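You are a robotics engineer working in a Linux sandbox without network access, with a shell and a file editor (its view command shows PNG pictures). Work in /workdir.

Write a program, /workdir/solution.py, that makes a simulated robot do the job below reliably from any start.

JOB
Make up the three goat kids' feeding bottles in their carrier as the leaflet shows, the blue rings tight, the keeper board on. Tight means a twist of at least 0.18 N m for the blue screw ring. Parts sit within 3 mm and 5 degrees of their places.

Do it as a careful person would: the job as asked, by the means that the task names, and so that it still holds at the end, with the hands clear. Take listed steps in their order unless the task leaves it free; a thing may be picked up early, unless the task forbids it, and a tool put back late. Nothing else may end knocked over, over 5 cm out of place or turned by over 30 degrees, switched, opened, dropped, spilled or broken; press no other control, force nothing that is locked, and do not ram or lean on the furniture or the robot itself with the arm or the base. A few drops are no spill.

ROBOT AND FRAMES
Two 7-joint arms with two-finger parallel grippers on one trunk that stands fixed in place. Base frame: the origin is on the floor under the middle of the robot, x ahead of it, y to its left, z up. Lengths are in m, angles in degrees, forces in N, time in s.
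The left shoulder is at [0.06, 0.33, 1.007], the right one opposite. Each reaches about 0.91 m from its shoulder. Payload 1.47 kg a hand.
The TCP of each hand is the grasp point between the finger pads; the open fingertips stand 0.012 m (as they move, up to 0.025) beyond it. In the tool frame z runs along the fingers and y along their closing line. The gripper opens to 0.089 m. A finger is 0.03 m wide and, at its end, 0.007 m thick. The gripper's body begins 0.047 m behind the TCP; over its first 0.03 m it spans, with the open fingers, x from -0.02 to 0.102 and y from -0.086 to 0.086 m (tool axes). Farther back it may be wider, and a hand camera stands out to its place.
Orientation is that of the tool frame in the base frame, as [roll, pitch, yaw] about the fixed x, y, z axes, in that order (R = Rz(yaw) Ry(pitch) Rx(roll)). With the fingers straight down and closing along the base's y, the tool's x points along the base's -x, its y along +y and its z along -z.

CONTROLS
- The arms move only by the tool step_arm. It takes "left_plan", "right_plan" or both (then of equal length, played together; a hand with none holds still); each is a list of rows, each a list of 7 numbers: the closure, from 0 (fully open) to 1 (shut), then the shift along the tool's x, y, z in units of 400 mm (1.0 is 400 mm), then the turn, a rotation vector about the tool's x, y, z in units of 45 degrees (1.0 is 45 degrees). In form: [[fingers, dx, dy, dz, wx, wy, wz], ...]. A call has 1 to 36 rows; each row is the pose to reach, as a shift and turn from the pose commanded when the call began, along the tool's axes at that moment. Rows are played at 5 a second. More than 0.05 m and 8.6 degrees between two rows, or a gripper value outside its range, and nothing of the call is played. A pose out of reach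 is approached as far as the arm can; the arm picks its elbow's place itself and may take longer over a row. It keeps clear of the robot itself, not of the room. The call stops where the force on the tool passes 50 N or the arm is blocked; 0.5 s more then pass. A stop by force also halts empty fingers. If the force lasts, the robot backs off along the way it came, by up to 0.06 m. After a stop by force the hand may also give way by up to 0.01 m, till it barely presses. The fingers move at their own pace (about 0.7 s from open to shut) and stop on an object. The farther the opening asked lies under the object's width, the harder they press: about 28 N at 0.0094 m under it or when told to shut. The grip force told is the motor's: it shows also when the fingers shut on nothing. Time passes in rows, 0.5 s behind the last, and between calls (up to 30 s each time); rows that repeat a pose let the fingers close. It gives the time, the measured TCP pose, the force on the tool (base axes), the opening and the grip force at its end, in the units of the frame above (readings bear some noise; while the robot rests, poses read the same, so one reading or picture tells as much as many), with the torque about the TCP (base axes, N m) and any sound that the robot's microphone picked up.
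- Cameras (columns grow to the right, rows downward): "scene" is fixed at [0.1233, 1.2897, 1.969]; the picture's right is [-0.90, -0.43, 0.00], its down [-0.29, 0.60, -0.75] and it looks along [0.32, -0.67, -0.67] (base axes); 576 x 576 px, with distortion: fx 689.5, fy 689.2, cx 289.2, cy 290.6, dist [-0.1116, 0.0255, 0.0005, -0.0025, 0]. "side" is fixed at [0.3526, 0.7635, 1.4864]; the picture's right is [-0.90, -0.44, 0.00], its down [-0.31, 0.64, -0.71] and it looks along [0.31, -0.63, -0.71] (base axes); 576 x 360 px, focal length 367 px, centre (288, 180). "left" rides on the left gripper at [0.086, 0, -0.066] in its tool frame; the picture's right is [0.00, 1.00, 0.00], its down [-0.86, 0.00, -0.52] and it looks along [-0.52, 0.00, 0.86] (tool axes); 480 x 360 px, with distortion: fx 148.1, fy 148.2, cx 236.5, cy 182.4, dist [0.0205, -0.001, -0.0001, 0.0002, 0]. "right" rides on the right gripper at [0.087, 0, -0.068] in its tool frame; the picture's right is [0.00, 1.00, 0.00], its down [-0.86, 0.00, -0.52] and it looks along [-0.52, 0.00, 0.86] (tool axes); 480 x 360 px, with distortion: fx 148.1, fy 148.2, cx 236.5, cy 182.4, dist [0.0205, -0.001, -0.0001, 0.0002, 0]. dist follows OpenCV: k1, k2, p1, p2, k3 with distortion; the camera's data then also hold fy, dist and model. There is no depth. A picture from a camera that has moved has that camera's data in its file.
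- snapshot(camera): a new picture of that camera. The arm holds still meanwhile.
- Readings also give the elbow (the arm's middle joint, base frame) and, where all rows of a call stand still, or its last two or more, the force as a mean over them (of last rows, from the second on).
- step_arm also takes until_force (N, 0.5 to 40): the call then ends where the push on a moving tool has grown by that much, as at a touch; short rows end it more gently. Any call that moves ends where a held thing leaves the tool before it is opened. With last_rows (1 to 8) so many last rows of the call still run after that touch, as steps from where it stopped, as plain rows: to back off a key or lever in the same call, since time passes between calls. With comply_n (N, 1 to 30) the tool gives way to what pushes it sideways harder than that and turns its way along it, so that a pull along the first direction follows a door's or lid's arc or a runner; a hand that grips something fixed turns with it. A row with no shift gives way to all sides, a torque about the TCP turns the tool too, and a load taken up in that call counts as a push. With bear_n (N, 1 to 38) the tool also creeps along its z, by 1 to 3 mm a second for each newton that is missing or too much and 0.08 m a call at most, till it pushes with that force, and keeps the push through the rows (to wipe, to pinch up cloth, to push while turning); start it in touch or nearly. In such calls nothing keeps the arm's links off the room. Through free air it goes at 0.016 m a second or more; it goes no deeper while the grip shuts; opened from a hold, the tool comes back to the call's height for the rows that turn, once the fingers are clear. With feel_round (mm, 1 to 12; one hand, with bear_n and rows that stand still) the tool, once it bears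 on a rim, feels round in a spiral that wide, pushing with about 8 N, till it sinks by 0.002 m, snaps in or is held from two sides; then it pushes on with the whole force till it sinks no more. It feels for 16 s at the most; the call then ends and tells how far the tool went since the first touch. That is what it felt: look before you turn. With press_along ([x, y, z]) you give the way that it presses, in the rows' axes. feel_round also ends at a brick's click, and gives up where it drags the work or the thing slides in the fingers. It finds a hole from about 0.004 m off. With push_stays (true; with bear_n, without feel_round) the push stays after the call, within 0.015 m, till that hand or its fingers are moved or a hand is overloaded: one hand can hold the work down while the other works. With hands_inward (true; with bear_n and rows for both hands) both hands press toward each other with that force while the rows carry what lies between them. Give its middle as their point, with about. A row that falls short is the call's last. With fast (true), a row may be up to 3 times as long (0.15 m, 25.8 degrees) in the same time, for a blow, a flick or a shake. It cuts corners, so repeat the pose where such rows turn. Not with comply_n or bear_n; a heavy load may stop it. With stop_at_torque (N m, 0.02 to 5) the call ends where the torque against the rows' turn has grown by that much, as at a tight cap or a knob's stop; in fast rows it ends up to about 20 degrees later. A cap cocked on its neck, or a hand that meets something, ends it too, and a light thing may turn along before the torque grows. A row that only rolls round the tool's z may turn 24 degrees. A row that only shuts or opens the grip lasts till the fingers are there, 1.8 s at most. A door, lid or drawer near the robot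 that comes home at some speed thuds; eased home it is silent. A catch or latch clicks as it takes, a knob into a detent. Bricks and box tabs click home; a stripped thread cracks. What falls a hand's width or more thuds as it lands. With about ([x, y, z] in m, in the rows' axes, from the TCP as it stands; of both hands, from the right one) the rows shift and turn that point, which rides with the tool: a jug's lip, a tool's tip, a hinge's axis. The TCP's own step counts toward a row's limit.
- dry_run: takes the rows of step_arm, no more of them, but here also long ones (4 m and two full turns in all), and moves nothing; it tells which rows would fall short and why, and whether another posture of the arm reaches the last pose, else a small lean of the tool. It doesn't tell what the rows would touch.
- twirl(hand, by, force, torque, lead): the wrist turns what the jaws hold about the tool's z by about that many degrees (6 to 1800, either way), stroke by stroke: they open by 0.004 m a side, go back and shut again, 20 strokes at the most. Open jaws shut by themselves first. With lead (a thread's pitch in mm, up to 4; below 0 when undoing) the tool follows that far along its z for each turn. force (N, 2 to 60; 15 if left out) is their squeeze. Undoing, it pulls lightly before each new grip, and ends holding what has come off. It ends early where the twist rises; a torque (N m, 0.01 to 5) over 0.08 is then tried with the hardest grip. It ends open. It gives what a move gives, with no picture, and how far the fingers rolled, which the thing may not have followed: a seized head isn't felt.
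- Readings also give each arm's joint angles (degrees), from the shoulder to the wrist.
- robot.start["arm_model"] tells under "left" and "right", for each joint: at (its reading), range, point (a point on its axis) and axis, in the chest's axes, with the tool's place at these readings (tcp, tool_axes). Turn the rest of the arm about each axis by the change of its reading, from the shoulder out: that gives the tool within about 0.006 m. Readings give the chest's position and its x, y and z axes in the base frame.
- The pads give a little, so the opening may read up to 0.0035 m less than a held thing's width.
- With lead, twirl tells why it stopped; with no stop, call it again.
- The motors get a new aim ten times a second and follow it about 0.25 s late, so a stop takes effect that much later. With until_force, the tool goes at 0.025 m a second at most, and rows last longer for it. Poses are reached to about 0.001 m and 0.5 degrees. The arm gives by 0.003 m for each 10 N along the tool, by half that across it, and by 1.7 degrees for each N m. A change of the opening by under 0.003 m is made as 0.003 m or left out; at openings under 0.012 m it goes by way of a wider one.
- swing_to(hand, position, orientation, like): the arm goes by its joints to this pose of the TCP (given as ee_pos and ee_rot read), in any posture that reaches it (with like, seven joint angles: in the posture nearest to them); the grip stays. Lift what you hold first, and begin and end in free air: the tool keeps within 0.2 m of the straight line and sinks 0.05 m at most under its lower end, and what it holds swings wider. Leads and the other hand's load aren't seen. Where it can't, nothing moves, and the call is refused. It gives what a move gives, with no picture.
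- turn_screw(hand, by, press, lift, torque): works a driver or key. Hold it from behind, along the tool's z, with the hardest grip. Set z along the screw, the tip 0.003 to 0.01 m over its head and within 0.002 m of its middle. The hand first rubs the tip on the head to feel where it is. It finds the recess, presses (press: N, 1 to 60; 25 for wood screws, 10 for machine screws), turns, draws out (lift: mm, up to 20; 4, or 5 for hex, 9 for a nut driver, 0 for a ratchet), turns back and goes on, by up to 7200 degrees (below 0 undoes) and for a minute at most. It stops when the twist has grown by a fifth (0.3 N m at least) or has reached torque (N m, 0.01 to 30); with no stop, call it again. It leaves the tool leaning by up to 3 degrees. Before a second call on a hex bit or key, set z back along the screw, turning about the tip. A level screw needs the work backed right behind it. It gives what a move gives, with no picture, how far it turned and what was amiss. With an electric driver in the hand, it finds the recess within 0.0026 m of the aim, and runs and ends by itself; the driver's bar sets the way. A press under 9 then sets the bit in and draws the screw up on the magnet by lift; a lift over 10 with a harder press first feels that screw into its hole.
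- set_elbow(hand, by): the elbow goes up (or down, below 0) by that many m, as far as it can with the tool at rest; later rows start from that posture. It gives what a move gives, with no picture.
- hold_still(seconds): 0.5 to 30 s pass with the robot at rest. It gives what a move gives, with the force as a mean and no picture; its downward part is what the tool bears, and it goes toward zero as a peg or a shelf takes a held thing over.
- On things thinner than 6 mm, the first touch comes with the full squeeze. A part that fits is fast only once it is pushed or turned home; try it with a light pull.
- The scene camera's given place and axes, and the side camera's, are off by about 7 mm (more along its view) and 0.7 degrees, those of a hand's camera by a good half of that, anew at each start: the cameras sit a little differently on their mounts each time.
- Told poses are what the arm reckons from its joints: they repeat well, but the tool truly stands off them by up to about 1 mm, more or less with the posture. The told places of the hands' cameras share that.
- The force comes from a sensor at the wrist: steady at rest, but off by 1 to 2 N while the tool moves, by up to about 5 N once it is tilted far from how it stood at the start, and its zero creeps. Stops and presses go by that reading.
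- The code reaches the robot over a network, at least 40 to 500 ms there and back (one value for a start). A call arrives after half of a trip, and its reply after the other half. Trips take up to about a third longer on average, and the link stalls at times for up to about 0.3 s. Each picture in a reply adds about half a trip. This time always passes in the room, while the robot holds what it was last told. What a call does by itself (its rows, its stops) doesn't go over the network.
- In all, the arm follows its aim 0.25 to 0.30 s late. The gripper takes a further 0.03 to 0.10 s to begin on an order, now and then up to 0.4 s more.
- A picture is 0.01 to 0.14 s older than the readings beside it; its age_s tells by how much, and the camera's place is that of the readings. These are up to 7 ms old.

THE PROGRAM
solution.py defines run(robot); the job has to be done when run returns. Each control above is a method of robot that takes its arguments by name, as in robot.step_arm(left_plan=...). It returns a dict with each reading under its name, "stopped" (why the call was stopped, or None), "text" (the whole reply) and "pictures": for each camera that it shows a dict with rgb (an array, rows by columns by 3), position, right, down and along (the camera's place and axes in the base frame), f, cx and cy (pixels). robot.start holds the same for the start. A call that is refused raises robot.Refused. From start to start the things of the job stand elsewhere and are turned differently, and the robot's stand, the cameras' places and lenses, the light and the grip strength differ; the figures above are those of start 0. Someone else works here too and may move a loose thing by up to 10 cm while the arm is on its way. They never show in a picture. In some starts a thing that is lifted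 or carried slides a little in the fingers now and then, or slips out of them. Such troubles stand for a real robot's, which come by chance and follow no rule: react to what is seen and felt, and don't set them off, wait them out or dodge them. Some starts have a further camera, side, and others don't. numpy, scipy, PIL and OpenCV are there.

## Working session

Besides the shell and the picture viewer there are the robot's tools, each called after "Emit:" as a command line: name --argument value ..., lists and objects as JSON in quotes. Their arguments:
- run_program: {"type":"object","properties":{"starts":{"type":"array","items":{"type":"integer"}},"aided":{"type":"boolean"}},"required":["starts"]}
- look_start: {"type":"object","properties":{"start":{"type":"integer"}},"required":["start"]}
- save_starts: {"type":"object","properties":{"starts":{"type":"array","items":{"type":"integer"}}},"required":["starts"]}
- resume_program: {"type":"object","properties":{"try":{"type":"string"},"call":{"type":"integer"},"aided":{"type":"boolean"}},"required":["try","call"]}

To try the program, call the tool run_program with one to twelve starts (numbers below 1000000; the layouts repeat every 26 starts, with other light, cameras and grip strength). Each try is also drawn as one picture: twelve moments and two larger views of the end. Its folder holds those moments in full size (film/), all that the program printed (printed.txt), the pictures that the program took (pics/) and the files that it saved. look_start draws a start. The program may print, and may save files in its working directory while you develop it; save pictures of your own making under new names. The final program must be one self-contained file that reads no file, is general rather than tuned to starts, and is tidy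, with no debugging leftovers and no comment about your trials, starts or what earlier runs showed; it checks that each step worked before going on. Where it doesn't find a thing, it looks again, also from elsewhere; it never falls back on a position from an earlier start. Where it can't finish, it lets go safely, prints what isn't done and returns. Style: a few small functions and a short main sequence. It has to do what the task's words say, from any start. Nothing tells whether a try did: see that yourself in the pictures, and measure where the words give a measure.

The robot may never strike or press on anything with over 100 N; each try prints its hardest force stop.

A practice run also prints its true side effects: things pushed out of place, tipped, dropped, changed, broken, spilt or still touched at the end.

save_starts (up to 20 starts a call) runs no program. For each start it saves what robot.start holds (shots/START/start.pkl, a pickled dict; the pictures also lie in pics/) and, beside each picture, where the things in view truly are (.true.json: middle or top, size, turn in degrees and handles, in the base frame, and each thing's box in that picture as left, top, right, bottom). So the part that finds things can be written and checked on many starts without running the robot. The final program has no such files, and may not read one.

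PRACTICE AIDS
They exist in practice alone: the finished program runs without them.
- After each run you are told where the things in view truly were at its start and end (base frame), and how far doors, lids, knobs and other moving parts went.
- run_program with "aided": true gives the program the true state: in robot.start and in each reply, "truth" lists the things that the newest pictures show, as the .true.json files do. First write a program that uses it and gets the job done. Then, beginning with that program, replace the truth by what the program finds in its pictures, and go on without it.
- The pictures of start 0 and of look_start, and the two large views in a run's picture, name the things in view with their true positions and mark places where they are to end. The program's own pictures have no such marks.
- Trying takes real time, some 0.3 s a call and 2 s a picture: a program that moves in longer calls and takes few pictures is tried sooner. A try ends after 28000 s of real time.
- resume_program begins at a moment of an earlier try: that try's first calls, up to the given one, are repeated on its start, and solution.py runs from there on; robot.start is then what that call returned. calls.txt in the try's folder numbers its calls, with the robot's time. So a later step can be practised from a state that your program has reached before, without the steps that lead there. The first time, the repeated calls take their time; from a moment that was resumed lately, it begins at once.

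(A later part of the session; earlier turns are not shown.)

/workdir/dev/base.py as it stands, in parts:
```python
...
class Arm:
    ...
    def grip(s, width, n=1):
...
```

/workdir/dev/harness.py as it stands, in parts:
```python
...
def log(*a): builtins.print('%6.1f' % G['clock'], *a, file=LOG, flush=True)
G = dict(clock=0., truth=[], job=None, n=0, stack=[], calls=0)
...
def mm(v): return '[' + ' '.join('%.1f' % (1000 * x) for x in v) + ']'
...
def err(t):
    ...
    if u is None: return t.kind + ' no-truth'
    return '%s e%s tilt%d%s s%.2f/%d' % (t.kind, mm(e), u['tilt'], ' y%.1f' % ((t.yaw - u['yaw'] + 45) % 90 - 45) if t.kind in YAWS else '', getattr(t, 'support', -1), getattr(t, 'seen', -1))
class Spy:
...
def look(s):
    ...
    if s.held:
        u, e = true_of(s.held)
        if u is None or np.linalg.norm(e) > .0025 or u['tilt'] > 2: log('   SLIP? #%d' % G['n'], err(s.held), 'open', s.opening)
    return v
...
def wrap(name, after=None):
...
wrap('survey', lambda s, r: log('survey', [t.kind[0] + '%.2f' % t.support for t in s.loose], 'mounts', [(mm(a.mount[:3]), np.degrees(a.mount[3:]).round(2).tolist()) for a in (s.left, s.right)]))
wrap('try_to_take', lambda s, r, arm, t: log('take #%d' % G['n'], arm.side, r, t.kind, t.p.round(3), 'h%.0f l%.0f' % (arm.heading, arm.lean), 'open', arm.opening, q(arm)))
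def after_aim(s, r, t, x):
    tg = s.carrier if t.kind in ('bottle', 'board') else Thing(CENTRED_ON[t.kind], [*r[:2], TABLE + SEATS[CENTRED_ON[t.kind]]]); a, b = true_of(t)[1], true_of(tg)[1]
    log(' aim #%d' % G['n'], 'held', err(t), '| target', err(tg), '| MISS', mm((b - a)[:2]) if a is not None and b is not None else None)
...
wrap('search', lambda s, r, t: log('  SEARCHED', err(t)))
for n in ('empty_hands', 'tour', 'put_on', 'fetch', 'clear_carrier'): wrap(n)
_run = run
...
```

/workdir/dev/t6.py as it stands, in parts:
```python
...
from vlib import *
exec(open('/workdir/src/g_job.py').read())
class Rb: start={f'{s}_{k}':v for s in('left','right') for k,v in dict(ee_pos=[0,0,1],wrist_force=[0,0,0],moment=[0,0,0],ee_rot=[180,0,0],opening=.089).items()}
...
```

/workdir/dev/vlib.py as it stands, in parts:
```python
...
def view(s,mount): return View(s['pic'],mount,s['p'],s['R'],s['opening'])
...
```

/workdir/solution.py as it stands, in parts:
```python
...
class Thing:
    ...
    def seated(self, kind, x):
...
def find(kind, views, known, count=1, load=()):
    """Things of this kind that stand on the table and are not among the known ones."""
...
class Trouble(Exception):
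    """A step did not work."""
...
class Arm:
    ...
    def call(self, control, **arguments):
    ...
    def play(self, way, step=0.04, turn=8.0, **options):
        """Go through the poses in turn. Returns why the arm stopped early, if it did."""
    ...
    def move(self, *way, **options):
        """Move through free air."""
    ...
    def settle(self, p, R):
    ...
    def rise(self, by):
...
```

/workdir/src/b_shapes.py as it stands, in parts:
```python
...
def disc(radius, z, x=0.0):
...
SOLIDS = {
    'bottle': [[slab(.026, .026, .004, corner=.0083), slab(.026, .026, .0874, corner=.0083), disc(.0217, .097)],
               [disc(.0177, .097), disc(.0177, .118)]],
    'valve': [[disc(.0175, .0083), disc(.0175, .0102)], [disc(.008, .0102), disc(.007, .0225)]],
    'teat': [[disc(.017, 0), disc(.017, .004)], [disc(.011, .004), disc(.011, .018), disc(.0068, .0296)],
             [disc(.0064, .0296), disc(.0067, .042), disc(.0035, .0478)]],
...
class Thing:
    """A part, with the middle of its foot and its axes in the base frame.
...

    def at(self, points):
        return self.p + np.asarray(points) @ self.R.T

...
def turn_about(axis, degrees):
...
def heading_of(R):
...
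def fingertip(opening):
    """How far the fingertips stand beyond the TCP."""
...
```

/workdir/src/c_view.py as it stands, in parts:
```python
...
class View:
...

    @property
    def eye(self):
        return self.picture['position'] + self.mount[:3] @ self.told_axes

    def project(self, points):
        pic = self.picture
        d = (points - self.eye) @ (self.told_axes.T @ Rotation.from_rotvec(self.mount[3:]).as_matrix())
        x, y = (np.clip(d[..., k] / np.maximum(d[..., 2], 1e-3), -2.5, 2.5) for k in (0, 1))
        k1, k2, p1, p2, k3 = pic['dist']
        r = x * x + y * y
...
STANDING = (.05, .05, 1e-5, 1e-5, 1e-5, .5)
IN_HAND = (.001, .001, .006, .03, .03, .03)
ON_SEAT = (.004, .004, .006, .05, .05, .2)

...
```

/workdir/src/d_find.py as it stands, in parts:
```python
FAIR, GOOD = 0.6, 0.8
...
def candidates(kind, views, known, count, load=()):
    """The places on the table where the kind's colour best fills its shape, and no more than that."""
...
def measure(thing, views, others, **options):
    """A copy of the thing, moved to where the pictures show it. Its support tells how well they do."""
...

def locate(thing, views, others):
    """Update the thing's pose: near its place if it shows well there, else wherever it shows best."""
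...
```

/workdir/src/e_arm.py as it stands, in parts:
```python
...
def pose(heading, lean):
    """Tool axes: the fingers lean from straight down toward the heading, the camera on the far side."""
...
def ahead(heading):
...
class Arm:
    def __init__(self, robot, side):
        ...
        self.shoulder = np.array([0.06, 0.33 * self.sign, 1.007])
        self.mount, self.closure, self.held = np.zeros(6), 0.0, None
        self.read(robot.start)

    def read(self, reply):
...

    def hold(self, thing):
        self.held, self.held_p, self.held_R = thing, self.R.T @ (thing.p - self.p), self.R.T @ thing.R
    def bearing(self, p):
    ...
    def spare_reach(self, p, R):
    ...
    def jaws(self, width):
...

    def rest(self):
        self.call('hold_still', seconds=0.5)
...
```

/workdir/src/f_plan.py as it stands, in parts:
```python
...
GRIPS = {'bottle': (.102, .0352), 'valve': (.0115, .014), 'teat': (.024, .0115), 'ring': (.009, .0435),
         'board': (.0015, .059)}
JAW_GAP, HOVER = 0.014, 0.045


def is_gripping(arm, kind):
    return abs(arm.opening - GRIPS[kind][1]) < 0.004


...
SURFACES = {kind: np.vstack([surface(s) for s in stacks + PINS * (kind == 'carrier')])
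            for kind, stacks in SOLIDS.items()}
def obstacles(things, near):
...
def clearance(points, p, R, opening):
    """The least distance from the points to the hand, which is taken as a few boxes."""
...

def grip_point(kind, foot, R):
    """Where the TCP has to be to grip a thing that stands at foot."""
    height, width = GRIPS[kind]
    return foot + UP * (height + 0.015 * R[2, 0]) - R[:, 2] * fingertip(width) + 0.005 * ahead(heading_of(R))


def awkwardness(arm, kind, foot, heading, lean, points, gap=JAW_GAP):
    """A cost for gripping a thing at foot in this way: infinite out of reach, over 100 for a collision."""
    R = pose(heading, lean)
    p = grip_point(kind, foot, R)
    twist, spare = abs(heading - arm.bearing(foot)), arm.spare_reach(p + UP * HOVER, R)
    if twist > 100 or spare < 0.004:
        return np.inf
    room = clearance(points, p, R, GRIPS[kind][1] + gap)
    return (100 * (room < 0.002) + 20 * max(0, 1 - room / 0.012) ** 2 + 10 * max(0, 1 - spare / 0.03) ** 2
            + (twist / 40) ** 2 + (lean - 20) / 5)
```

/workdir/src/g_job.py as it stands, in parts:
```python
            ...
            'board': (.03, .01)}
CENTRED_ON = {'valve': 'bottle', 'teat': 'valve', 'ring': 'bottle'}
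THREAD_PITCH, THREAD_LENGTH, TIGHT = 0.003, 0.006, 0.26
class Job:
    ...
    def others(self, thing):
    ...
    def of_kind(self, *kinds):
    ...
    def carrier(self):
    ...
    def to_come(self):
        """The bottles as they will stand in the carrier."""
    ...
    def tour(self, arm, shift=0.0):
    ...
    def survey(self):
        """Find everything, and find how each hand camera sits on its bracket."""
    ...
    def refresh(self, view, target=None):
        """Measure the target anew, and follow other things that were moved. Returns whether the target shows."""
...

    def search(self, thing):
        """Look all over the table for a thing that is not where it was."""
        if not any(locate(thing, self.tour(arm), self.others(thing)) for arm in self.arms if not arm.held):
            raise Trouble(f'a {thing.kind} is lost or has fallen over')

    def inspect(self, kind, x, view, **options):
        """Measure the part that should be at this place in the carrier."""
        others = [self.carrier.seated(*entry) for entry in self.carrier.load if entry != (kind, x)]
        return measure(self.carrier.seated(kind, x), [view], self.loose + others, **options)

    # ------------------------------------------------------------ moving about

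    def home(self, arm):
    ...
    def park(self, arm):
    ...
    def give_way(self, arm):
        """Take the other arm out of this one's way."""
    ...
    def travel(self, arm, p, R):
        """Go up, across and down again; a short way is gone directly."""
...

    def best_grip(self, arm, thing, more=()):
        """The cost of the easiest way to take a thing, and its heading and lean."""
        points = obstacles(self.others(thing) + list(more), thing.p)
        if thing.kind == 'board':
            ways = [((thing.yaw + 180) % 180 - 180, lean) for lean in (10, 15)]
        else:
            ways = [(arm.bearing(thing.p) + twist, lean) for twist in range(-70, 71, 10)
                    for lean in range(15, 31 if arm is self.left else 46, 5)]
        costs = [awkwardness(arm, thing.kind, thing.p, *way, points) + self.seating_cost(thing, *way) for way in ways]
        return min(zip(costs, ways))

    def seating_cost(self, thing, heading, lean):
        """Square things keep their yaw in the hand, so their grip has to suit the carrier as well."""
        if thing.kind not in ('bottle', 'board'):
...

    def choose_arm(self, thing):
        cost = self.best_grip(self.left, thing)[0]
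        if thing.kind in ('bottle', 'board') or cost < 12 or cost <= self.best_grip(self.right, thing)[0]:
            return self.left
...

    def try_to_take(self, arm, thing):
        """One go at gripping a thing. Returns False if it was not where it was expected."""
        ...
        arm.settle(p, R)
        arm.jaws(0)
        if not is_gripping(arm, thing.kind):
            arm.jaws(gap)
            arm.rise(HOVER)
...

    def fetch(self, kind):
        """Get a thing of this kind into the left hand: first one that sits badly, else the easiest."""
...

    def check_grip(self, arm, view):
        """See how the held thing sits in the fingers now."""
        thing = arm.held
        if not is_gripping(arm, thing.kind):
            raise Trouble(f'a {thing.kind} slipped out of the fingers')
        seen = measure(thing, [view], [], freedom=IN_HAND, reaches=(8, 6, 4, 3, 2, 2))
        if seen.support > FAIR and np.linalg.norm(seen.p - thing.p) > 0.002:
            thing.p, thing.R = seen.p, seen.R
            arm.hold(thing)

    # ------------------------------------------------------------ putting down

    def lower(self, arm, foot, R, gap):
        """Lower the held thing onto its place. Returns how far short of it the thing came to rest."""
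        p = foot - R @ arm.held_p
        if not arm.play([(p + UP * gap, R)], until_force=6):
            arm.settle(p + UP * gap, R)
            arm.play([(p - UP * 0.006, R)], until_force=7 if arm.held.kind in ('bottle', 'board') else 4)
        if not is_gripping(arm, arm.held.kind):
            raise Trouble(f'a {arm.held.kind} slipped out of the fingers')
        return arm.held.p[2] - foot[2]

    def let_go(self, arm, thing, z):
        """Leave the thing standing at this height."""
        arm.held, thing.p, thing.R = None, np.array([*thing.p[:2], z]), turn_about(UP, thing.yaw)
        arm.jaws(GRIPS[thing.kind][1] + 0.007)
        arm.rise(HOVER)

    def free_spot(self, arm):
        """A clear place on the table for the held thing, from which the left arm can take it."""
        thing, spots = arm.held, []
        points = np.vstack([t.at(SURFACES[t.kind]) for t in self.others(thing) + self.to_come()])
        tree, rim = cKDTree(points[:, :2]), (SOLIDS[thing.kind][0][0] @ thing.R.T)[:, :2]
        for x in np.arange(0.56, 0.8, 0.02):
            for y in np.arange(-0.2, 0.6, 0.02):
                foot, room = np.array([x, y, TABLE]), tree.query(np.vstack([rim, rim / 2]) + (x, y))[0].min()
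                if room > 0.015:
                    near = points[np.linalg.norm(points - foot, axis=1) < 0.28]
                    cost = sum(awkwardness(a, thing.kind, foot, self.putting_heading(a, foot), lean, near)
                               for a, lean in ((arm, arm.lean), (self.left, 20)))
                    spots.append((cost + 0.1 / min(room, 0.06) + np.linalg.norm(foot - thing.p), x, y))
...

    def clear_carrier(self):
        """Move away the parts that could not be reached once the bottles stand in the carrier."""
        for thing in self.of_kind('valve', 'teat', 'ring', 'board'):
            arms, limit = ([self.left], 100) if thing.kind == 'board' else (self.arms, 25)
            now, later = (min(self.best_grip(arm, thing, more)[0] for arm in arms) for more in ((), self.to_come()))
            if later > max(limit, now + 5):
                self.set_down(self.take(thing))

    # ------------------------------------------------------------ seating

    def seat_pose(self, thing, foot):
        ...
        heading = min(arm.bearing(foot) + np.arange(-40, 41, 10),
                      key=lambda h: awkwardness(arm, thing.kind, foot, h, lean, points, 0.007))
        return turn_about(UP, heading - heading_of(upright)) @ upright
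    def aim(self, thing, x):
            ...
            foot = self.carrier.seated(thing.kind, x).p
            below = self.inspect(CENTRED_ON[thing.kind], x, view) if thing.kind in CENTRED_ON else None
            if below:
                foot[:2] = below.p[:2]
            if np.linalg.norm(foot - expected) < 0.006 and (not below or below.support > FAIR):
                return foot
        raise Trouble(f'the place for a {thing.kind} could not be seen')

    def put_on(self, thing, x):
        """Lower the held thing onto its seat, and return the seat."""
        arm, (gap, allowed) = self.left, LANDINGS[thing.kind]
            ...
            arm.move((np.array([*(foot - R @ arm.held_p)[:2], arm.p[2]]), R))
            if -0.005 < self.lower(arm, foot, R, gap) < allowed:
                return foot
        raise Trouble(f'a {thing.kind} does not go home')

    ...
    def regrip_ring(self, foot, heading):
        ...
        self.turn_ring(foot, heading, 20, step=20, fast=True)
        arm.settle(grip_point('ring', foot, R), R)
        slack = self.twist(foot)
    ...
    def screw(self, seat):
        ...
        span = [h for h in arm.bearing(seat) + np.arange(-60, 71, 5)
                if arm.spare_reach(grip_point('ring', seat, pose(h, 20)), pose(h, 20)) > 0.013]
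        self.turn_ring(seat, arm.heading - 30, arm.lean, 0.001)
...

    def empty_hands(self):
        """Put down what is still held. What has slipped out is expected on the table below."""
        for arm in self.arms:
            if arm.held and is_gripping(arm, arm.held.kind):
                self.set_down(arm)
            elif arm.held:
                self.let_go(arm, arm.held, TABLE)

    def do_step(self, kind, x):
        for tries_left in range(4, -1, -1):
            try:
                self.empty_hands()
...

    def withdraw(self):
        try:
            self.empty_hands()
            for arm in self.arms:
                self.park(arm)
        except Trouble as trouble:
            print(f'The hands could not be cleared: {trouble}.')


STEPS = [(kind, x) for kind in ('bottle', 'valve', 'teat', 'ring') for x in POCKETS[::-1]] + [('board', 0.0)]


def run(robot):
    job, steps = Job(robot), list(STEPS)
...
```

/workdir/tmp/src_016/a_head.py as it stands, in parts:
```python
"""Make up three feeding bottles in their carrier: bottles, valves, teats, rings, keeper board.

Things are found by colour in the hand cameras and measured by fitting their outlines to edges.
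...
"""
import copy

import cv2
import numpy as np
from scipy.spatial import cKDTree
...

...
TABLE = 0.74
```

```bash
cd /workdir && cp -r src tmp/src_019 && python3 - <<'E'
import re
def sub(path, *pairs):
    s=open(path).read()
    for a,b in pairs:
        assert s.count(a)==1,(path,a,s.count(a))
        s=s.replace(a,b)
    open(path,'w').write(s)

sub('src/b_shapes.py',
("""[disc(.008, .0102), disc(.007, .0225)]],""","""[disc(.008, .0102), disc(.007, .0225)],
              [disc(.0144, 0), disc(.0144, .0083)]],"""),
("""    def at(self, points):""","""    @property
    def tilt(self):
        return np.degrees(np.arccos(np.clip(self.R[2, 2], -1, 1)))

    @property
    def upright(self):
        return self.tilt < 20

    def at(self, points):"""))

sub('src/c_view.py',
("""IN_HAND = (.001, .001, .006, .03, .03, .03)
""","""LYING = (.02, .02, .003, .2, .2, .5)
IN_HAND = (.0015, .0015, .005, .02, .02, .02)
"""))

sub('src/d_find.py',
("""def locate(thing, views, others):""","""def lying(kind, place, direction, tilt):
    \"\"\"A part that lies on the table at this place, its top tilted toward the direction.\"\"\"
    thing = Thing(kind, place, direction)
    thing.R = thing.R @ turn_about(np.array([0, 1, 0]), tilt)
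    points = np.vstack([np.vstack(s) for s in SOLIDS[kind]]) @ thing.R.T
    thing.p -= (*points[:, :2].mean(0), points[:, 2].min())
    return thing


def find_fallen(kind, views, known):
    \"\"\"The ways of lying that suit the pictures of a part which is not among the known ones.\"\"\"
    found = []
    for guess in candidates(kind, views, known, 2):
        nearest = sorted(views, key=lambda view: np.linalg.norm(view.eye - guess.p))[:5]
        found += [measure(lying(kind, guess.p, direction, tilt), nearest, known, freedom=LYING)
                  for tilt in (35, 70, 105, 140, 180) for direction in range(0, 360, 45)]
    return [thing for thing in found if thing.support > FAIR]


def locate(thing, views, others):"""))

sub('src/e_arm.py',
("""        self.mount, self.closure, self.held = np.zeros(6), 0.0, None
""","""        self.mount, self.closure, self.width, self.held = np.zeros(6), 0.0, 0.0, None
"""),
("""    def hold(self, thing):""","""    @property
    def gripping(self):
        return abs(self.opening - self.width) < 0.004

    def hold(self, thing):"""),
("""    def rest(self):""","""    def grip(self, width):
        \"\"\"Shut the jaws. Returns whether they stopped on something of this width.\"\"\"
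        self.width = width
        self.jaws(0)
        return self.gripping

    def rest(self):"""))

sub('src/f_plan.py',
("""JAW_GAP, HOVER = 0.014, 0.045


def is_gripping(arm, kind):
    return abs(arm.opening - GRIPS[kind][1]) < 0.004
""","""# Small parts that have fallen over are taken by their widest section: its place on their axis, and its width.
WAISTS = {'valve': (.009, .035), 'teat': (.002, .034), 'ring': (.011, .0435)}
JAW_GAP, HOVER, LEANS = 0.014, 0.045, range(-30, 61, 5)
"""),
("""def grip_point(kind, foot, R):
    \"\"\"Where the TCP has to be to grip a thing that stands at foot.\"\"\"
    height, width = GRIPS[kind]
    return foot + UP * (height + 0.015 * R[2, 0]) - R[:, 2] * fingertip(width) + 0.005 * ahead(heading_of(R))


def awkwardness(arm, kind, foot, heading, lean, points, gap=JAW_GAP):
    \"\"\"A cost for gripping a thing at foot in this way: infinite out of reach, over 100 for a collision.\"\"\"
    R = pose(heading, lean)
    p = grip_point(kind, foot, R)
    twist, spare = abs(heading - arm.bearing(foot)), arm.spare_reach(p + UP * HOVER, R)
    if twist > 100 or spare < 0.004:
        return np.inf
    room = clearance(points, p, R, GRIPS[kind][1] + gap)
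    return (100 * (room < 0.002) + 20 * max(0, 1 - room / 0.012) ** 2 + 10 * max(0, 1 - spare / 0.03) ** 2
            + (twist / 40) ** 2 + (lean - 20) / 5)
""","""def grip_width(thing):
    return (GRIPS if thing.upright else WAISTS)[thing.kind][1]


def grip_point(thing, R):
    \"\"\"Where the TCP has to be to grip the thing.\"\"\"
    if thing.upright:
        corner = thing.p + UP * GRIPS[thing.kind][0]
    else:
        corner = thing.at((0, 0, WAISTS[thing.kind][0]))
        corner[2] = max(TABLE + 0.002, corner[2] - 0.011)
    tip = corner + UP * 0.015 * abs(R[2, 0]) + np.copysign(0.005, R[2, 0]) * ahead(heading_of(R))
    return tip - R[:, 2] * fingertip(grip_width(thing))


def awkwardness(arm, thing, heading, lean, points, gap=JAW_GAP):
    \"\"\"A cost for gripping the thing in this way: infinite out of reach, over 100 for a collision.\"\"\"
    R = pose(heading, lean)
    p = grip_point(thing, R)
    twist, spare = abs(heading - arm.bearing(thing.p)), arm.spare_reach(p + UP * HOVER, R)
    if twist > 100 or spare < 0.004:
        return np.inf
    room = clearance(points, p, R, grip_width(thing) + gap)
    return (100 * (room < 0.002) + 20 * max(0, 1 - room / 0.012) ** 2 + 10 * max(0, 1 - spare / 0.03) ** 2
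            + (twist / 40) ** 2 + abs(lean - 15) / 5)


def best_tipping(held_R):
    \"\"\"The least tilt to which the hand can bring a part that it holds with these axes, and the lean for it.\"\"\"
    return min((np.degrees(np.arccos(np.clip((pose(0, lean) @ held_R)[2, 2], -1, 1))), lean) for lean in LEANS)
"""))
E
```

```text
(no output)
```

```bash
cd /workdir && sed -i 's|abs(lean - 15) / 5|abs(lean - 10) / 5|' src/f_plan.py && python3 - <<'E'
s=open('src/g_job.py').read()
def rep(a,b):
    global s
    assert s.count(a)==1,(a,s.count(a))
    s=s.replace(a,b)
def between(a,b,new):
    global s
    i=s.index(a); j=s.index(b,i); s=s[:i]+new+s[j:]

rep("CENTRED_ON = {'valve': 'bottle', 'teat': 'valve', 'ring': 'bottle'}","CENTRED_ON = {'valve': ['bottle'], 'teat': ['valve'], 'ring': ['bottle', 'teat']}")
between("    def search(self, thing):","    def inspect(",'''    def search(self, thing):
        """Look all over the table for a thing that is not where it was, and may have fallen over."""
        views = [view for arm in self.arms if not arm.held for view in self.tour(arm)]
        found = find(thing.kind, views, self.others(thing), load=thing.load)
        if thing.kind in WAISTS:
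            found += find_fallen(thing.kind, views, self.others(thing))
        if not found:
            raise Trouble(f'a {thing.kind} is lost')
        best = max(found, key=lambda t: t.support + 0.05 * (t.tilt < 1))
        thing.p, thing.R = best.p, best.R

''')
between("    def best_grip(self","    def seating_cost(",'''    def best_grip(self, arm, thing, more=()):
        """The cost of the easiest way to take a thing, and its heading and lean."""
        points, headings = obstacles(self.others(thing) + list(more), thing.p), np.arange(-70, 71, 10)
        headings, leans = headings + arm.bearing(thing.p), range(15, 31 if arm is self.left else 46, 5)
        if thing.kind == 'board':
            headings, leans = [(thing.yaw + 180) % 180 - 180], (10, 15)
        elif not thing.upright:
            along = np.degrees(np.arctan2(thing.R[1, 2], thing.R[0, 2]))
            headings, leans = headings if thing.tilt > 165 else along + np.array([-180, 0, 180]), LEANS
        return min((awkwardness(arm, thing, heading, lean, points) + self.later_cost(thing, heading, lean),
                    (heading, lean)) for heading in headings for lean in leans)

''')
between("    def seating_cost(","    def choose_arm(",'''    def later_cost(self, thing, heading, lean):
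        """The grip has to let a fallen part be tipped up, and a square one be lined up with the carrier."""
        if not thing.upright:
            return best_tipping(pose(heading, lean).T @ thing.R)[0] / 3
        if thing.kind not in ('bottle', 'board'):
            return 0
        seat = self.carrier.seated(*next(step for step in STEPS[len(self.carrier.load):] if step[0] == thing.kind))
        return min(50, awkwardness(self.left, seat, heading + seat.yaw - thing.yaw, lean,
                                   obstacles(self.others(thing), seat.p), 0.006))

''')
rep("cost < 12 or","cost < 14 or")
between("    def try_to_take(","    def fetch(",'''    def try_to_take(self, arm, thing, R):
        """One go at gripping a thing. Returns False if it was not where it was expected."""
        width = grip_width(thing)
        self.give_way(arm)
        arm.closure = 1 - (width + JAW_GAP) / 0.089
        self.travel(arm, grip_point(thing, R) + UP * HOVER, R)
        for allowed in (0.01, 0.003):
            expected = grip_point(thing, R)
            if not self.refresh(arm.look(), thing):
                arm.rise(HOVER)
                if not self.refresh(arm.look(), thing):
                    self.search(thing)
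                return False
            p = grip_point(thing, R)
            room = clearance(obstacles(self.others(thing), p), p, R, arm.opening)
            if np.linalg.norm(p - expected) > allowed or room < 0.001:
                return False
            if arm.p[2] > p[2] + 0.01:
                arm.move((p + UP * 0.025, R))
                if arm.play([(p, R)], until_force=6):
                    arm.rise(HOVER)
                    return False
        arm.settle(p, R)
        if not arm.grip(width):
            arm.jaws(width + JAW_GAP)
            arm.rise(HOVER)
            return False
        arm.hold(thing)
        arm.held_p[1] = 0
        if thing.kind == 'board':
            arm.held_R = arm.R.T @ turn_about(UP, arm.heading)
        arm.rise(0.02)
        return True

    def take(self, thing):
        """Pick a thing up, upright, with the arm that suits it, and return that arm."""
        for _ in range(10):
            arm = self.choose_arm(thing)
            cost, way = self.best_grip(arm, thing)
            if cost > 100:
                self.make_room(thing)
            elif self.try_to_take(arm, thing, pose(*way)):
                if thing.upright:
                    return arm
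                self.set_down(arm)
                self.search(thing)
        raise Trouble(f'a {thing.kind} could not be gripped')

    def make_room(self, thing):
        """Draw the board away from the carrier; for any other part, move its nearest neighbour."""
        if thing.kind == 'board':
            return self.draw_off(thing)
        for other in sorted(self.of_kind(*WAISTS), key=lambda t: np.linalg.norm(t.p - thing.p)):
            if 0 < np.linalg.norm(other.p - thing.p) < 0.1 and self.best_grip(self.choose_arm(other), other)[0] < 100:
                return self.set_down(self.take(other))
        raise Trouble(f'there is no room to grip a {thing.kind}')

    def draw_off(self, board):
        """Slide the board sideways, with the shut fingers in its middle hole."""
        arm, R = self.left, pose((board.yaw + 180) % 180 - 180, 10)
        offset, away = UP * 0.006 - R[:, 2] * fingertip(0), R[:, 1] * np.sign(R[:, 1] @ (board.p - self.carrier.p))
        self.give_way(arm)
        arm.closure = 1.0
        self.travel(arm, board.p + offset + UP * HOVER, R)
        expected = board.p
        if not self.refresh(arm.look(), board):
            return self.search(board)
        if np.linalg.norm(board.p - expected) < 0.005 and not arm.play([(board.p + offset, R)], until_force=6):
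            arm.play([(board.p + offset + away * 0.035, R)], until_force=10)
            board.p = board.p + away * 0.022
        arm.rise(HOVER)

''')
between("    def check_grip(","    def clear_carrier(",'''    def check_grip(self, arm, view):
        """See how the held thing sits in the fingers now."""
        thing = arm.held
        if not arm.gripping:
            raise Trouble(f'a {thing.kind} slipped out of the fingers')
        seen = measure(thing, [view], [], freedom=IN_HAND, reaches=(8, 6, 4, 3, 2, 2))
        if seen.support > FAIR:
            thing.p, thing.R = seen.p, seen.R
            arm.hold(thing)

    # ------------------------------------------------------------ putting down

    def lower(self, arm, foot, R, gap):
        """Lower the held thing onto its place. Returns how far short of it the thing came to rest."""
        p = foot - R @ arm.held_p
        if not arm.play([(p + UP * gap, R)], until_force=6):
            arm.settle(p + UP * gap, R)
            arm.play([(p - UP * 0.006, R)], step=0.002, until_force=7 if arm.held.kind in ('bottle', 'board') else 4)
        return arm.held.p[2] - foot[2]

    def let_go(self, arm, thing, z):
        """Leave the thing standing at this height."""
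        arm.held, thing.p, thing.R = None, np.array([*thing.p[:2], z]), turn_about(UP, thing.yaw)
        arm.jaws(arm.width + 0.007)
        arm.rise(HOVER)

    def free_spot(self, arm, lean):
        """A clear place on the table for the held thing, from which the left arm can take it."""
        thing, spots = arm.held, []
        points = np.vstack([t.at(SURFACES[t.kind]) for t in self.others(thing) + self.to_come()])
        tree, rim = cKDTree(points[:, :2]), (SOLIDS[thing.kind][0][0] @ thing.R.T)[:, :2]
        next_leans = (20,) if thing.upright else (LEANS[0], LEANS[-1])
        for x in np.arange(0.56, 0.8, 0.02):
            for y in np.arange(-0.2, 0.6, 0.02):
                spot, room = Thing(thing.kind, (x, y, TABLE)), tree.query(np.vstack([rim, rim / 2]) + (x, y))[0].min()
                if room > 0.015:
                    near = points[np.linalg.norm(points - spot.p, axis=1) < 0.28]
                    costs = [min(150, awkwardness(a, spot, self.putting_heading(a, spot.p), way, near))
                             for a, way in [(arm, lean)] + [(self.left, way) for way in next_leans]]
                    spots.append((costs[0] + np.mean(costs[1:]) + 0.1 / min(room, 0.06)
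                                  + np.linalg.norm(spot.p - thing.p), x, y))
        if not spots or min(spots)[0] > 100:
            raise Trouble(f'there is no free place for a {thing.kind}')
        return np.array([*min(spots)[1:], TABLE])

    def putting_heading(self, arm, foot):
        return arm.heading if arm.held and arm.held.kind in ('bottle', 'board') else arm.bearing(foot)

    def set_down(self, arm):
        """Stand the held thing on a free place on the table, as nearly upright as the hand can lean."""
        thing = arm.held
        lean, allowed = (arm.lean, 0.012) if thing.upright else (best_tipping(arm.held_R)[1], 0.04)
        self.give_way(arm)
        foot = self.free_spot(arm, lean)
        for _ in range(3):
            R = pose(self.putting_heading(arm, foot), lean)
            self.travel(arm, foot - R @ arm.held_p + UP * 0.07, R)
            view, places = arm.look(), [t.p for t in self.others(thing)]
            self.check_grip(arm, view)
            self.refresh(view)
            unmoved = np.allclose(places, [t.p for t in self.others(thing)])
            if unmoved and (self.lower(arm, foot, R, allowed) < allowed or not arm.gripping):
                return self.let_go(arm, thing, TABLE)
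            foot = self.free_spot(arm, lean)
        raise Trouble(f'a {thing.kind} could not be put down')

''')
between("    def clear_carrier(","    # ------------------------------------------------------------ seating",'''    def clear_carrier(self):
        """Move away the parts that could not be reached once the bottles stand in the carrier."""
        for thing in self.of_kind(*WAISTS):
            now, later = (min(self.best_grip(a, thing, more)[0] for a in self.arms) for more in ((), self.to_come()))
            if later > max(27, now + 5):
                self.set_down(self.take(thing))

''')
rep("awkwardness(arm, thing.kind, foot, h, lean, points, 0.007)","awkwardness(arm, Thing(thing.kind, foot), h, lean, points, 0.007)")
rep('''            below = self.inspect(CENTRED_ON[thing.kind], x, view) if thing.kind in CENTRED_ON else None
            if below:
                foot[:2] = below.p[:2]
            if np.linalg.norm(foot - expected) < 0.006 and (not below or below.support > FAIR):
                return foot
''','''            below = [self.inspect(kind, x, view) for kind in CENTRED_ON.get(thing.kind, [])]
            if below:
                foot[:2] = np.mean([part.p[:2] for part in below], 0)
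            if np.linalg.norm(foot - expected) < 0.006 and all(part.support > FAIR for part in below):
                return foot
''')
rep('''        """Lower the held thing onto its seat, and return the seat."""''','''        """Lower the held thing until it is on its seat or has slipped onto it, and return the seat."""''')
rep('''            if -0.005 < self.lower(arm, foot, R, gap) < allowed:
                return foot
''','''            if any(-0.005 < self.lower(arm, foot, R, gap) < allowed or not arm.gripping for _ in range(2)):
                return foot
''')
rep("arm.settle(grip_point('ring', foot, R), R)","arm.settle(grip_point(Thing('ring', foot), R), R)")
rep('''        arm.jaws(0)
        if not is_gripping(arm, 'ring'):
''','''        if not arm.grip(GRIPS['ring'][1]):
''')
rep("grip_point('ring', seat, pose(h, 20))","grip_point(Thing('ring', seat), pose(h, 20))")
between("    def empty_hands(","    def do_step(",'''    def empty_hands(self):
        """Put down what is still held, and look for what has slipped out."""
        for arm in self.arms:
            thing = arm.held
            if thing and arm.gripping:
                self.set_down(arm)
            elif thing:
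                self.let_go(arm, thing, TABLE)
                self.search(thing)

''')
between("    def withdraw(","STEPS = [",'''    def withdraw(self):
        """Put down what is still held, if need be on what is right below it, and take the hands away."""
        with suppress(Trouble):
            self.empty_hands()
        for arm in self.arms:
            with suppress(Trouble):
                if arm.held:
                    self.lower(arm, np.array([*arm.held.p[:2], TABLE]), arm.R, 0.01)
                    self.let_go(arm, arm.held, TABLE)
                self.park(arm)


''')
open('src/g_job.py','w').write(s)
h=open('src/a_head.py').read().replace("import copy\n","import copy\nfrom contextlib import suppress\n"); open('src/a_head.py','w').write(h)

s=open('dev/harness.py').read()
rep("lambda s, r, arm, t: log('take #%d'","lambda s, r, arm, t, R: log('take #%d'")
rep("Thing(CENTRED_ON[t.kind], [*r[:2], TABLE + SEATS[CENTRED_ON[t.kind]]])","Thing(CENTRED_ON[t.kind][0], [*r[:2], TABLE + SEATS[CENTRED_ON[t.kind][0]]])")
rep("return '%s e%s tilt%d%s s%.2f/%d' % (t.kind, mm(e), u['tilt'],","return '%s e%s tilt%d/%d%s s%.2f/%d' % (t.kind, mm(e), u['tilt'], t.tilt,")
rep("or u['tilt'] > 2: log('   SLIP?","or abs(u['tilt'] - s.held.tilt) > 3: log('   SLIP?")
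rep("for n in ('empty_hands',","wrap('draw_off', lambda s, r, t: log('  DRAWN', t.p.round(3), s.left.force))\nwrap('make_room', lambda s, r, t: log('  ROOM for', t.kind))\nfor n in ('empty_hands',")
open('dev/harness.py','w').write(s)
E
sed -i 's/|SEARCHED/|SEARCHED|DRAWN|ROOM|FALL/' dev/brief
cat > dev/drops.py <<'E'

# ======== dev: deliberate drops, to practise the recovery ========
import random
PLAN = {'valve': 2, 'teat': 2, 'ring': 2}
_put_on = Job.put_on
def put_on(s, thing, x):
    a = s.left
    if PLAN.get(thing.kind):
        PLAN[thing.kind] -= 1
        rnd = random.Random(int(abs(thing.p[0]) * 1e6))
        lean = rnd.choice([-25, 60, 70]); h = a.bearing(a.p) + rnd.uniform(-70, 70)
        p = np.array([rnd.uniform(.58, .66), rnd.uniform(-.12, -.02), 0.93])
        if lean < 0: p[0] -= .05; p[1] = rnd.uniform(-.04, .0)
        a.move((np.array([*a.p[:2], .93]), a.R), (p, pose(h, 20)), (p, pose(h, lean)))
        a.jaws(.07); a.jaws(0); a.call('hold_still', seconds=2)
        G['truth'] = a.robot.snapshot(camera='scene')['truth']
        log('FALL', thing.kind, 'lean', lean, [(u['centre'], u['tilt']) for u in G['truth'] if thing.kind in u['name'] and u['centre'][2] < .86])
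        raise Trouble('dropped on purpose')
    return _put_on(s, thing, x)
Job.put_on = put_on
E
dev/mk h && cat dev/drops.py >> solution.py && python3 -m pyflakes solution.py 2>/dev/null | head; python3 dev/t6.py | awk '{print $1,$(NF-2),$NF}' | tr '\n' ';'
```

```text
1133 solution.py
0 9 9;1 52 52;2 8 8;3 6 6;4 5 5;5 7 7;6 10 10;7 53 53;8 7 7;9 7 7;10 7 7;11 122 123;12 8 8;13 127 127;14 8 8;15 5 5;16 11 13;17 7 7;18 8 8;19 9 12;20 127 127;21 6 6;22 5 11;23 6 6;24 7 7;25 7 7;
```

```bash
cd /workdir && cat > dev/drops.py <<'E'

# ======== dev: deliberate drops, to practise the recovery ========
import random
def drop(s, thing):
    a = s.left
    rnd = random.Random(int(abs(thing.p[0]) * 1e6))
    lean = rnd.choice([-30, 60, 70]); h = a.bearing(a.p) + rnd.uniform(-60, 60)
    p = np.array([rnd.uniform(.60, .66), rnd.uniform(-.12, -.02), 0.93])
    if lean < 0: p[0] = .57; p[1] = rnd.uniform(-.04, .0)
    a.play([(np.array([*a.p[:2], .93]), a.R), (p, pose(h, 20)), (p, pose(h, lean))])
    a.jaws(.07); a.jaws(0); a.call('hold_still', seconds=2)
    G['truth'] = a.robot.snapshot(camera='scene')['truth']
    log('FALL', thing.kind, 'lean', lean, [(u['centre'], u['tilt']) for u in G['truth'] if thing.kind in u['name'] and u['centre'][2] < .86], 'call', G['calls'])
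def _run(robot):
    job = Job(robot); job.survey()
    for step in STEPS[:3]: job.do_step(*step)
    for kind in ('valve', 'teat', 'ring'):
        try:
            thing = job.fetch(kind); drop(job, thing)
            job.empty_hands()
            job.set_down(job.take(thing)); log('DONE recovered', kind)
        except Trouble as t: log('TROUBLE gave up', kind, t); job.withdraw()
    job.set_down(job.take(job.of_kind('board')[0])); log('DONE board')
    job.withdraw()
E
dev/mk h && cat dev/drops.py >> solution.py
```

```text
1133 solution.py
```

Emit:
run_program --starts '[13,20,17,18,21,22]' --aided true

```text
start 13: the program ran to its end; ended at 611 s after 328 calls; force stops 0; side effects: pw teat ring on the floor; picture: runs/023_start13/film.png
truly, at the start (base frame, m): wooden bottle carrier middle [0.7, 0.16, 0.807], turned -89.0 degrees; square feeding bottle middle [0.585, 0.379, 0.799], turned -93.0 degrees; yellow flow valve middle [0.603, -0.048, 0.751], turned -87.0 degrees; red rubber teat middle [0.665, -0.061, 0.764], turned -101.0 degrees; square feeding bottle middle [0.587, 0.49, 0.799], turned -113.0 degrees; yellow flow valve middle [0.548, -0.124, 0.751], turned -78.0 degrees; red rubber teat middle [0.658, -0.123, 0.764], turned -65.0 degrees; square feeding bottle middle [0.685, 0.464, 0.799], turned -60.0 degrees; yellow flow valve middle [0.559, -0.193, 0.751], turned -72.0 degrees; red rubber teat middle [0.685, -0.2, 0.764], turned -113.0 degrees; dark keeper board middle [0.602, 0.147, 0.746], turned -89.0 degrees; blue screw ring middle [0.771, -0.101, 0.751], turned -24.0 degrees; blue screw ring middle [0.845, -0.029, 0.751], turned -9.0 degrees; blue screw ring middle [0.809, -0.235, 0.751], turned -12.0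 degrees
truly, at the end (base frame, m): wooden bottle carrier middle [0.7, 0.16, 0.807], turned -89.0 degrees; square feeding bottle middle [0.7, 0.16, 0.814], turned -89.0 degrees; yellow flow valve middle [0.543, -0.092, 0.751], turned -42.0 degrees; red rubber teat middle [0.665, -0.061, 0.764], turned -101.0 degrees; square feeding bottle middle [0.699, 0.244, 0.814], turned -89.0 degrees; yellow flow valve middle [0.686, -0.017, 0.751], turned -37.0 degrees; red rubber teat middle [0.134, 0.115, 0.057], turned -37.0 degrees; square feeding bottle middle [0.701, 0.076, 0.814], turned -89.0 degrees; yellow flow valve middle [0.559, -0.193, 0.751], turned -72.0 degrees; red rubber teat middle [0.685, -0.2, 0.764], turned -113.0 degrees; dark keeper board middle [0.602, 0.147, 0.746], turned -89.0 degrees; blue screw ring middle [0.303, -0.007, 0.011], turned -133.0 degrees; blue screw ring middle [0.845, -0.029, 0.751], turned -9.0 degrees; blue screw ring middle [0.567, -0.142, 0.762], turned -69.0 degrees
CRASH

start 20: the program ran to its end; ended at 675 s after 391 calls; force stops 0; side effects: pw teat on the floor; pw keeper is still touched; picture: runs/023_start20/film.png
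truly, at the start (base frame, m): wooden bottle carrier middle [0.675, 0.158, 0.807], turned -89.0 degrees; square feeding bottle middle [0.606, 0.36, 0.799], turned -74.0 degrees; yellow flow valve middle [0.565, -0.064, 0.751], turned -78.0 degrees; red rubber teat middle [0.673, -0.069, 0.764], turned -100.0 degrees; square feeding bottle middle [0.573, 0.497, 0.799], turned -101.0 degrees; yellow flow valve middle [0.547, -0.136, 0.751], turned -108.0 degrees; red rubber teat middle [0.728, -0.165, 0.764], turned -86.0 degrees; square feeding bottle middle [0.715, 0.381, 0.799], turned -54.0 degrees; yellow flow valve middle [0.606, -0.168, 0.751], turned -90.0 degrees; red rubber teat middle [0.666, -0.15, 0.764], turned -102.0 degrees; dark keeper board middle [0.576, 0.141, 0.746], turned -91.0 degrees; blue screw ring middle [0.804, -0.004, 0.751], turned -9.0 degrees; blue screw ring middle [0.756, -0.07, 0.751], turned -5.0 degrees; blue screw ring middle [0.734, -0.242, 0.751], turned 6.0 degrees
truly, at the end (base frame, m): 
CRASH

start 17: the program ran to its end; ended at 482 s after 312 calls; force stops 0; side effects: pw teat on the floor; picture: runs/023_start17/film.png
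truly, at the start (base frame, m): wooden bottle carrier middle [0.735, 0.159, 0.807], turned -83.0 degrees; square feeding bottle middle [0.563, 0.41, 0.799], turned -79.0 degrees; yellow flow valve middle [0.665, -0.111, 0.751], turned -92.0 degrees; red rubber teat middle [0.665, -0.026, 0.764], turned -68.0 degrees; square feeding bottle middle [0.732, 0.538, 0.799], turned -101.0 degrees; yellow flow valve middle [0.576, -0.133, 0.751], turned -107.0 degrees; red rubber teat middle [0.732, -0.16, 0.764], turned -107.0 degrees; square feeding bottle middle [0.724, 0.411, 0.799], turned -81.0 degrees; yellow flow valve middle [0.591, -0.248, 0.751], turned -80.0 degrees; red rubber teat middle [0.693, -0.23, 0.764], turned -100.0 degrees; dark keeper board middle [0.563, 0.14, 0.746], turned -96.0 degrees; blue screw ring middle [0.751, -0.061, 0.751], turned -12.0 degrees; blue screw ring middle [0.84, -0.125, 0.751], turned 37.0 degrees; blue screw ring middle [0.826, -0.215, 0.751], turned 5.0 degrees
truly, at the end (base frame, m):

start 18: the program ran to its end; ended at 522 s after 286 calls; force stops 0; side effects: pw teat on the floor; picture: runs/023_start18/film.png
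truly, at the start (base frame, m): wooden bottle carrier middle [0.718, 0.147, 0.807], turned -103.0 degrees; square feeding bottle middle [0.562, 0.378, 0.799], turned -98.0 degrees; yellow flow valve middle [0.568, -0.041, 0.751], turned -77.0 degrees; red rubber teat middle [0.648, -0.066, 0.764], turned -111.0 degrees; square feeding bottle middle [0.641, 0.533, 0.799], turned -71.0 degrees; yellow flow valve middle [0.58, -0.131, 0.751], turned -93.0 degrees; red rubber teat middle [0.678, -0.133, 0.764], turned -97.0 degrees; square feeding bottle middle [0.713, 0.391, 0.799], turned -75.0 degrees; yellow flow valve middle [0.641, -0.262, 0.751], turned -86.0 degrees; red rubber teat middle [0.725, -0.25, 0.764], turned -89.0 degrees; dark keeper board middle [0.571, 0.168, 0.746], turned -80.0 degrees; blue screw ring middle [0.761, -0.082, 0.751], turned -5.0 degrees; blue screw ring middle [0.84, -0.138, 0.751], turned 8.0 degrees; blue screw ring middle [0.855, -0.214, 0.751], turned -2.0 degrees
truly, at the end (base frame, m): wooden bottle carrier middle [0.718, 0.147, 0.807], turned -103.0 degrees; square feeding bottle middle [0.699, 0.065, 0.814], turned -102.0 degrees; yellow flow valve middle [0.66, -0.025, 0.752], turned -148.0 degrees; red rubber teat middle [0.241, 0.718, 0.024], turned 51.0 degrees; square feeding bottle middle [0.718, 0.147, 0.814], turned -102.0 degrees; yellow flow valve middle [0.558, -0.101, 0.751], turned -98.0 degrees; red rubber teat middle [0.678, -0.133, 0.764], turned -97.0 degrees; square feeding bottle middle [0.736, 0.23, 0.814], turned -103.0 degrees; yellow flow valve middle [0.641, -0.262, 0.751], turned -86.0 degrees; red rubber teat middle [0.559, -0.2, 0.764], turned -91.0 degrees; dark keeper board middle [0.561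, 0.14, 0.746], turned -80.0 degrees; blue screw ring middle [0.627, -0.157, 0.751], turned 171.0 degrees; blue screw ring middle [0.84, -0.138, 0.751], turned 8.0 degrees; blue screw ring middle [0.721, -0.078, 0.751], turned 11.0 degrees

start 21: the program ran to its end; ended at 481 s after 263 calls; force stops 0; side effects: pw valve on the floor; pw keeper is still touched; picture: runs/023_start21/film.png
truly, at the start (base frame, m): wooden bottle carrier middle [0.691, 0.148, 0.807], turned -87.0 degrees; square feeding bottle middle [0.561, 0.369, 0.799], turned -98.0 degrees; yellow flow valve middle [0.569, -0.069, 0.751], turned -104.0 degrees; red rubber teat middle [0.681, -0.04, 0.764], turned -105.0 degrees; square feeding bottle middle [0.63, 0.53, 0.799], turned -85.0 degrees; yellow flow valve middle [0.648, -0.11, 0.751], turned -101.0 degrees; red rubber teat middle [0.709, -0.129, 0.764], turned -94.0 degrees; square feeding bottle middle [0.642, 0.436, 0.799], turned -66.0 degrees; yellow flow valve middle [0.577, -0.165, 0.751], turned -96.0 degrees; red rubber teat middle [0.703, -0.234, 0.764], turned -58.0 degrees; dark keeper board middle [0.572, 0.15, 0.746], turned -86.0 degrees; blue screw ring middle [0.81, -0.019, 0.751], turned -15.0 degrees; blue screw ring middle [0.767, -0.103, 0.751], turned 7.0 degrees; blue screw ring middle [0.856, -0.22, 0.751], turned 22.0 degrees
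truly, at the end (base frame, m): wooden bottle carrier middle [0.691, 0.148, 0.807], turned -87.0 degrees; square feeding bottle middle [0.691, 0.149, 0.814], turned -87.0 degrees; yellow flow valve middle [0.929, 0.29, 0.012], turned -27.0 degrees; red rubber teat middle [0.681, -0.04, 0.764], turned -105.0 degrees; square feeding bottle middle [0.686, 0.233, 0.814], turned -87.0 degrees; yellow flow valve middle [0.558, -0.075, 0.751], turned -134.0 degrees; red rubber teat middle [0.628, 0.217, 0.768], turned -67.0 degrees; square feeding bottle middle [0.696, 0.065, 0.814], turned -87.0 degrees; yellow flow valve middle [0.575, -0.163, 0.751], turned -96.0 degrees; red rubber teat middle [0.703, -0.234, 0.764], turned -58.0 degrees; dark keeper board middle [0.561, -0.059, 0.759], turned -87.0 degrees; blue screw ring middle [0.811, -0.019, 0.751], turned -15.0 degrees; blue screw ring middle [0.673, -0.01, 0.762], turned -166.0 degrees; blue screw ring middle [0.856, -0.22, 0.751], turned 22.0 degrees
CRASH

start 22: the program ran to its end; ended at 607 s after 348 calls; force stops 0; side effects: none; picture: runs/023_start22/film.png
truly, at the start (base frame, m): wooden bottle carrier middle [0.729, 0.139, 0.807], turned -68.0 degrees; square feeding bottle middle [0.683, 0.345, 0.799], turned -88.0 degrees; yellow flow valve middle [0.586, -0.054, 0.751], turned -106.0 degrees; red rubber teat middle [0.652, -0.073, 0.764], turned -82.0 degrees; square feeding bottle middle [0.596, 0.453, 0.799], turned -63.0 degrees; yellow flow valve middle [0.553, -0.144, 0.751], turned -116.0 degrees; red rubber teat middle [0.666, -0.132, 0.764], turned -75.0 degrees; square feeding bottle middle [0.731, 0.452, 0.799], turned -58.0 degrees; yellow flow valve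 middle [0.592, -0.239, 0.751], turned -100.0 degrees; red rubber teat middle [0.687, -0.214, 0.764], turned -120.0 degrees; dark keeper board middle [0.589, 0.177, 0.746], turned -89.0 degrees; blue screw ring middle [0.747, -0.083, 0.751], turned -16.0 degrees; blue screw ring middle [0.858, -0.081, 0.751], turned 29.0 degrees; blue screw ring middle [0.781, -0.168, 0.751], turned -26.0 degrees
truly, at the end (base frame, m): wooden bottle carrier middle [0.729, 0.139, 0.807], turned -68.0 degrees; square feeding bottle middle [0.697, 0.217, 0.814], turned -69.0 degrees; yellow flow valve middle [0.56, -0.14, 0.751], turned -105.0 degrees; red rubber teat middle [0.533, -0.227, 0.751], turned -44.0 degrees; square feeding bottle middle [0.728, 0.139, 0.814], turned -68.0 degrees; yellow flow valve middle [0.637, 0.117, 0.752], turned -143.0 degrees; red rubber teat middle [0.666, -0.132, 0.764], turned -75.0 degrees; square feeding bottle middle [0.759, 0.061, 0.814], turned -68.0 degrees; yellow flow valve middle [0.592, -0.239, 0.751], turned -100.0 degrees; red rubber teat middle [0.687, -0.214, 0.764], turned -120.0 degrees; dark keeper board middle [0.56, 0.16, 0.746], turned -89.0 degrees; blue screw ring middle [0.538, 0.094, 0.763], turned 75.0 degrees; blue screw ring middle [0.858, -0.081, 0.751], turned 29.0 degrees; blue screw ring middle [0.682, -0.04, 0.751], turned 26.0 degrees
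```

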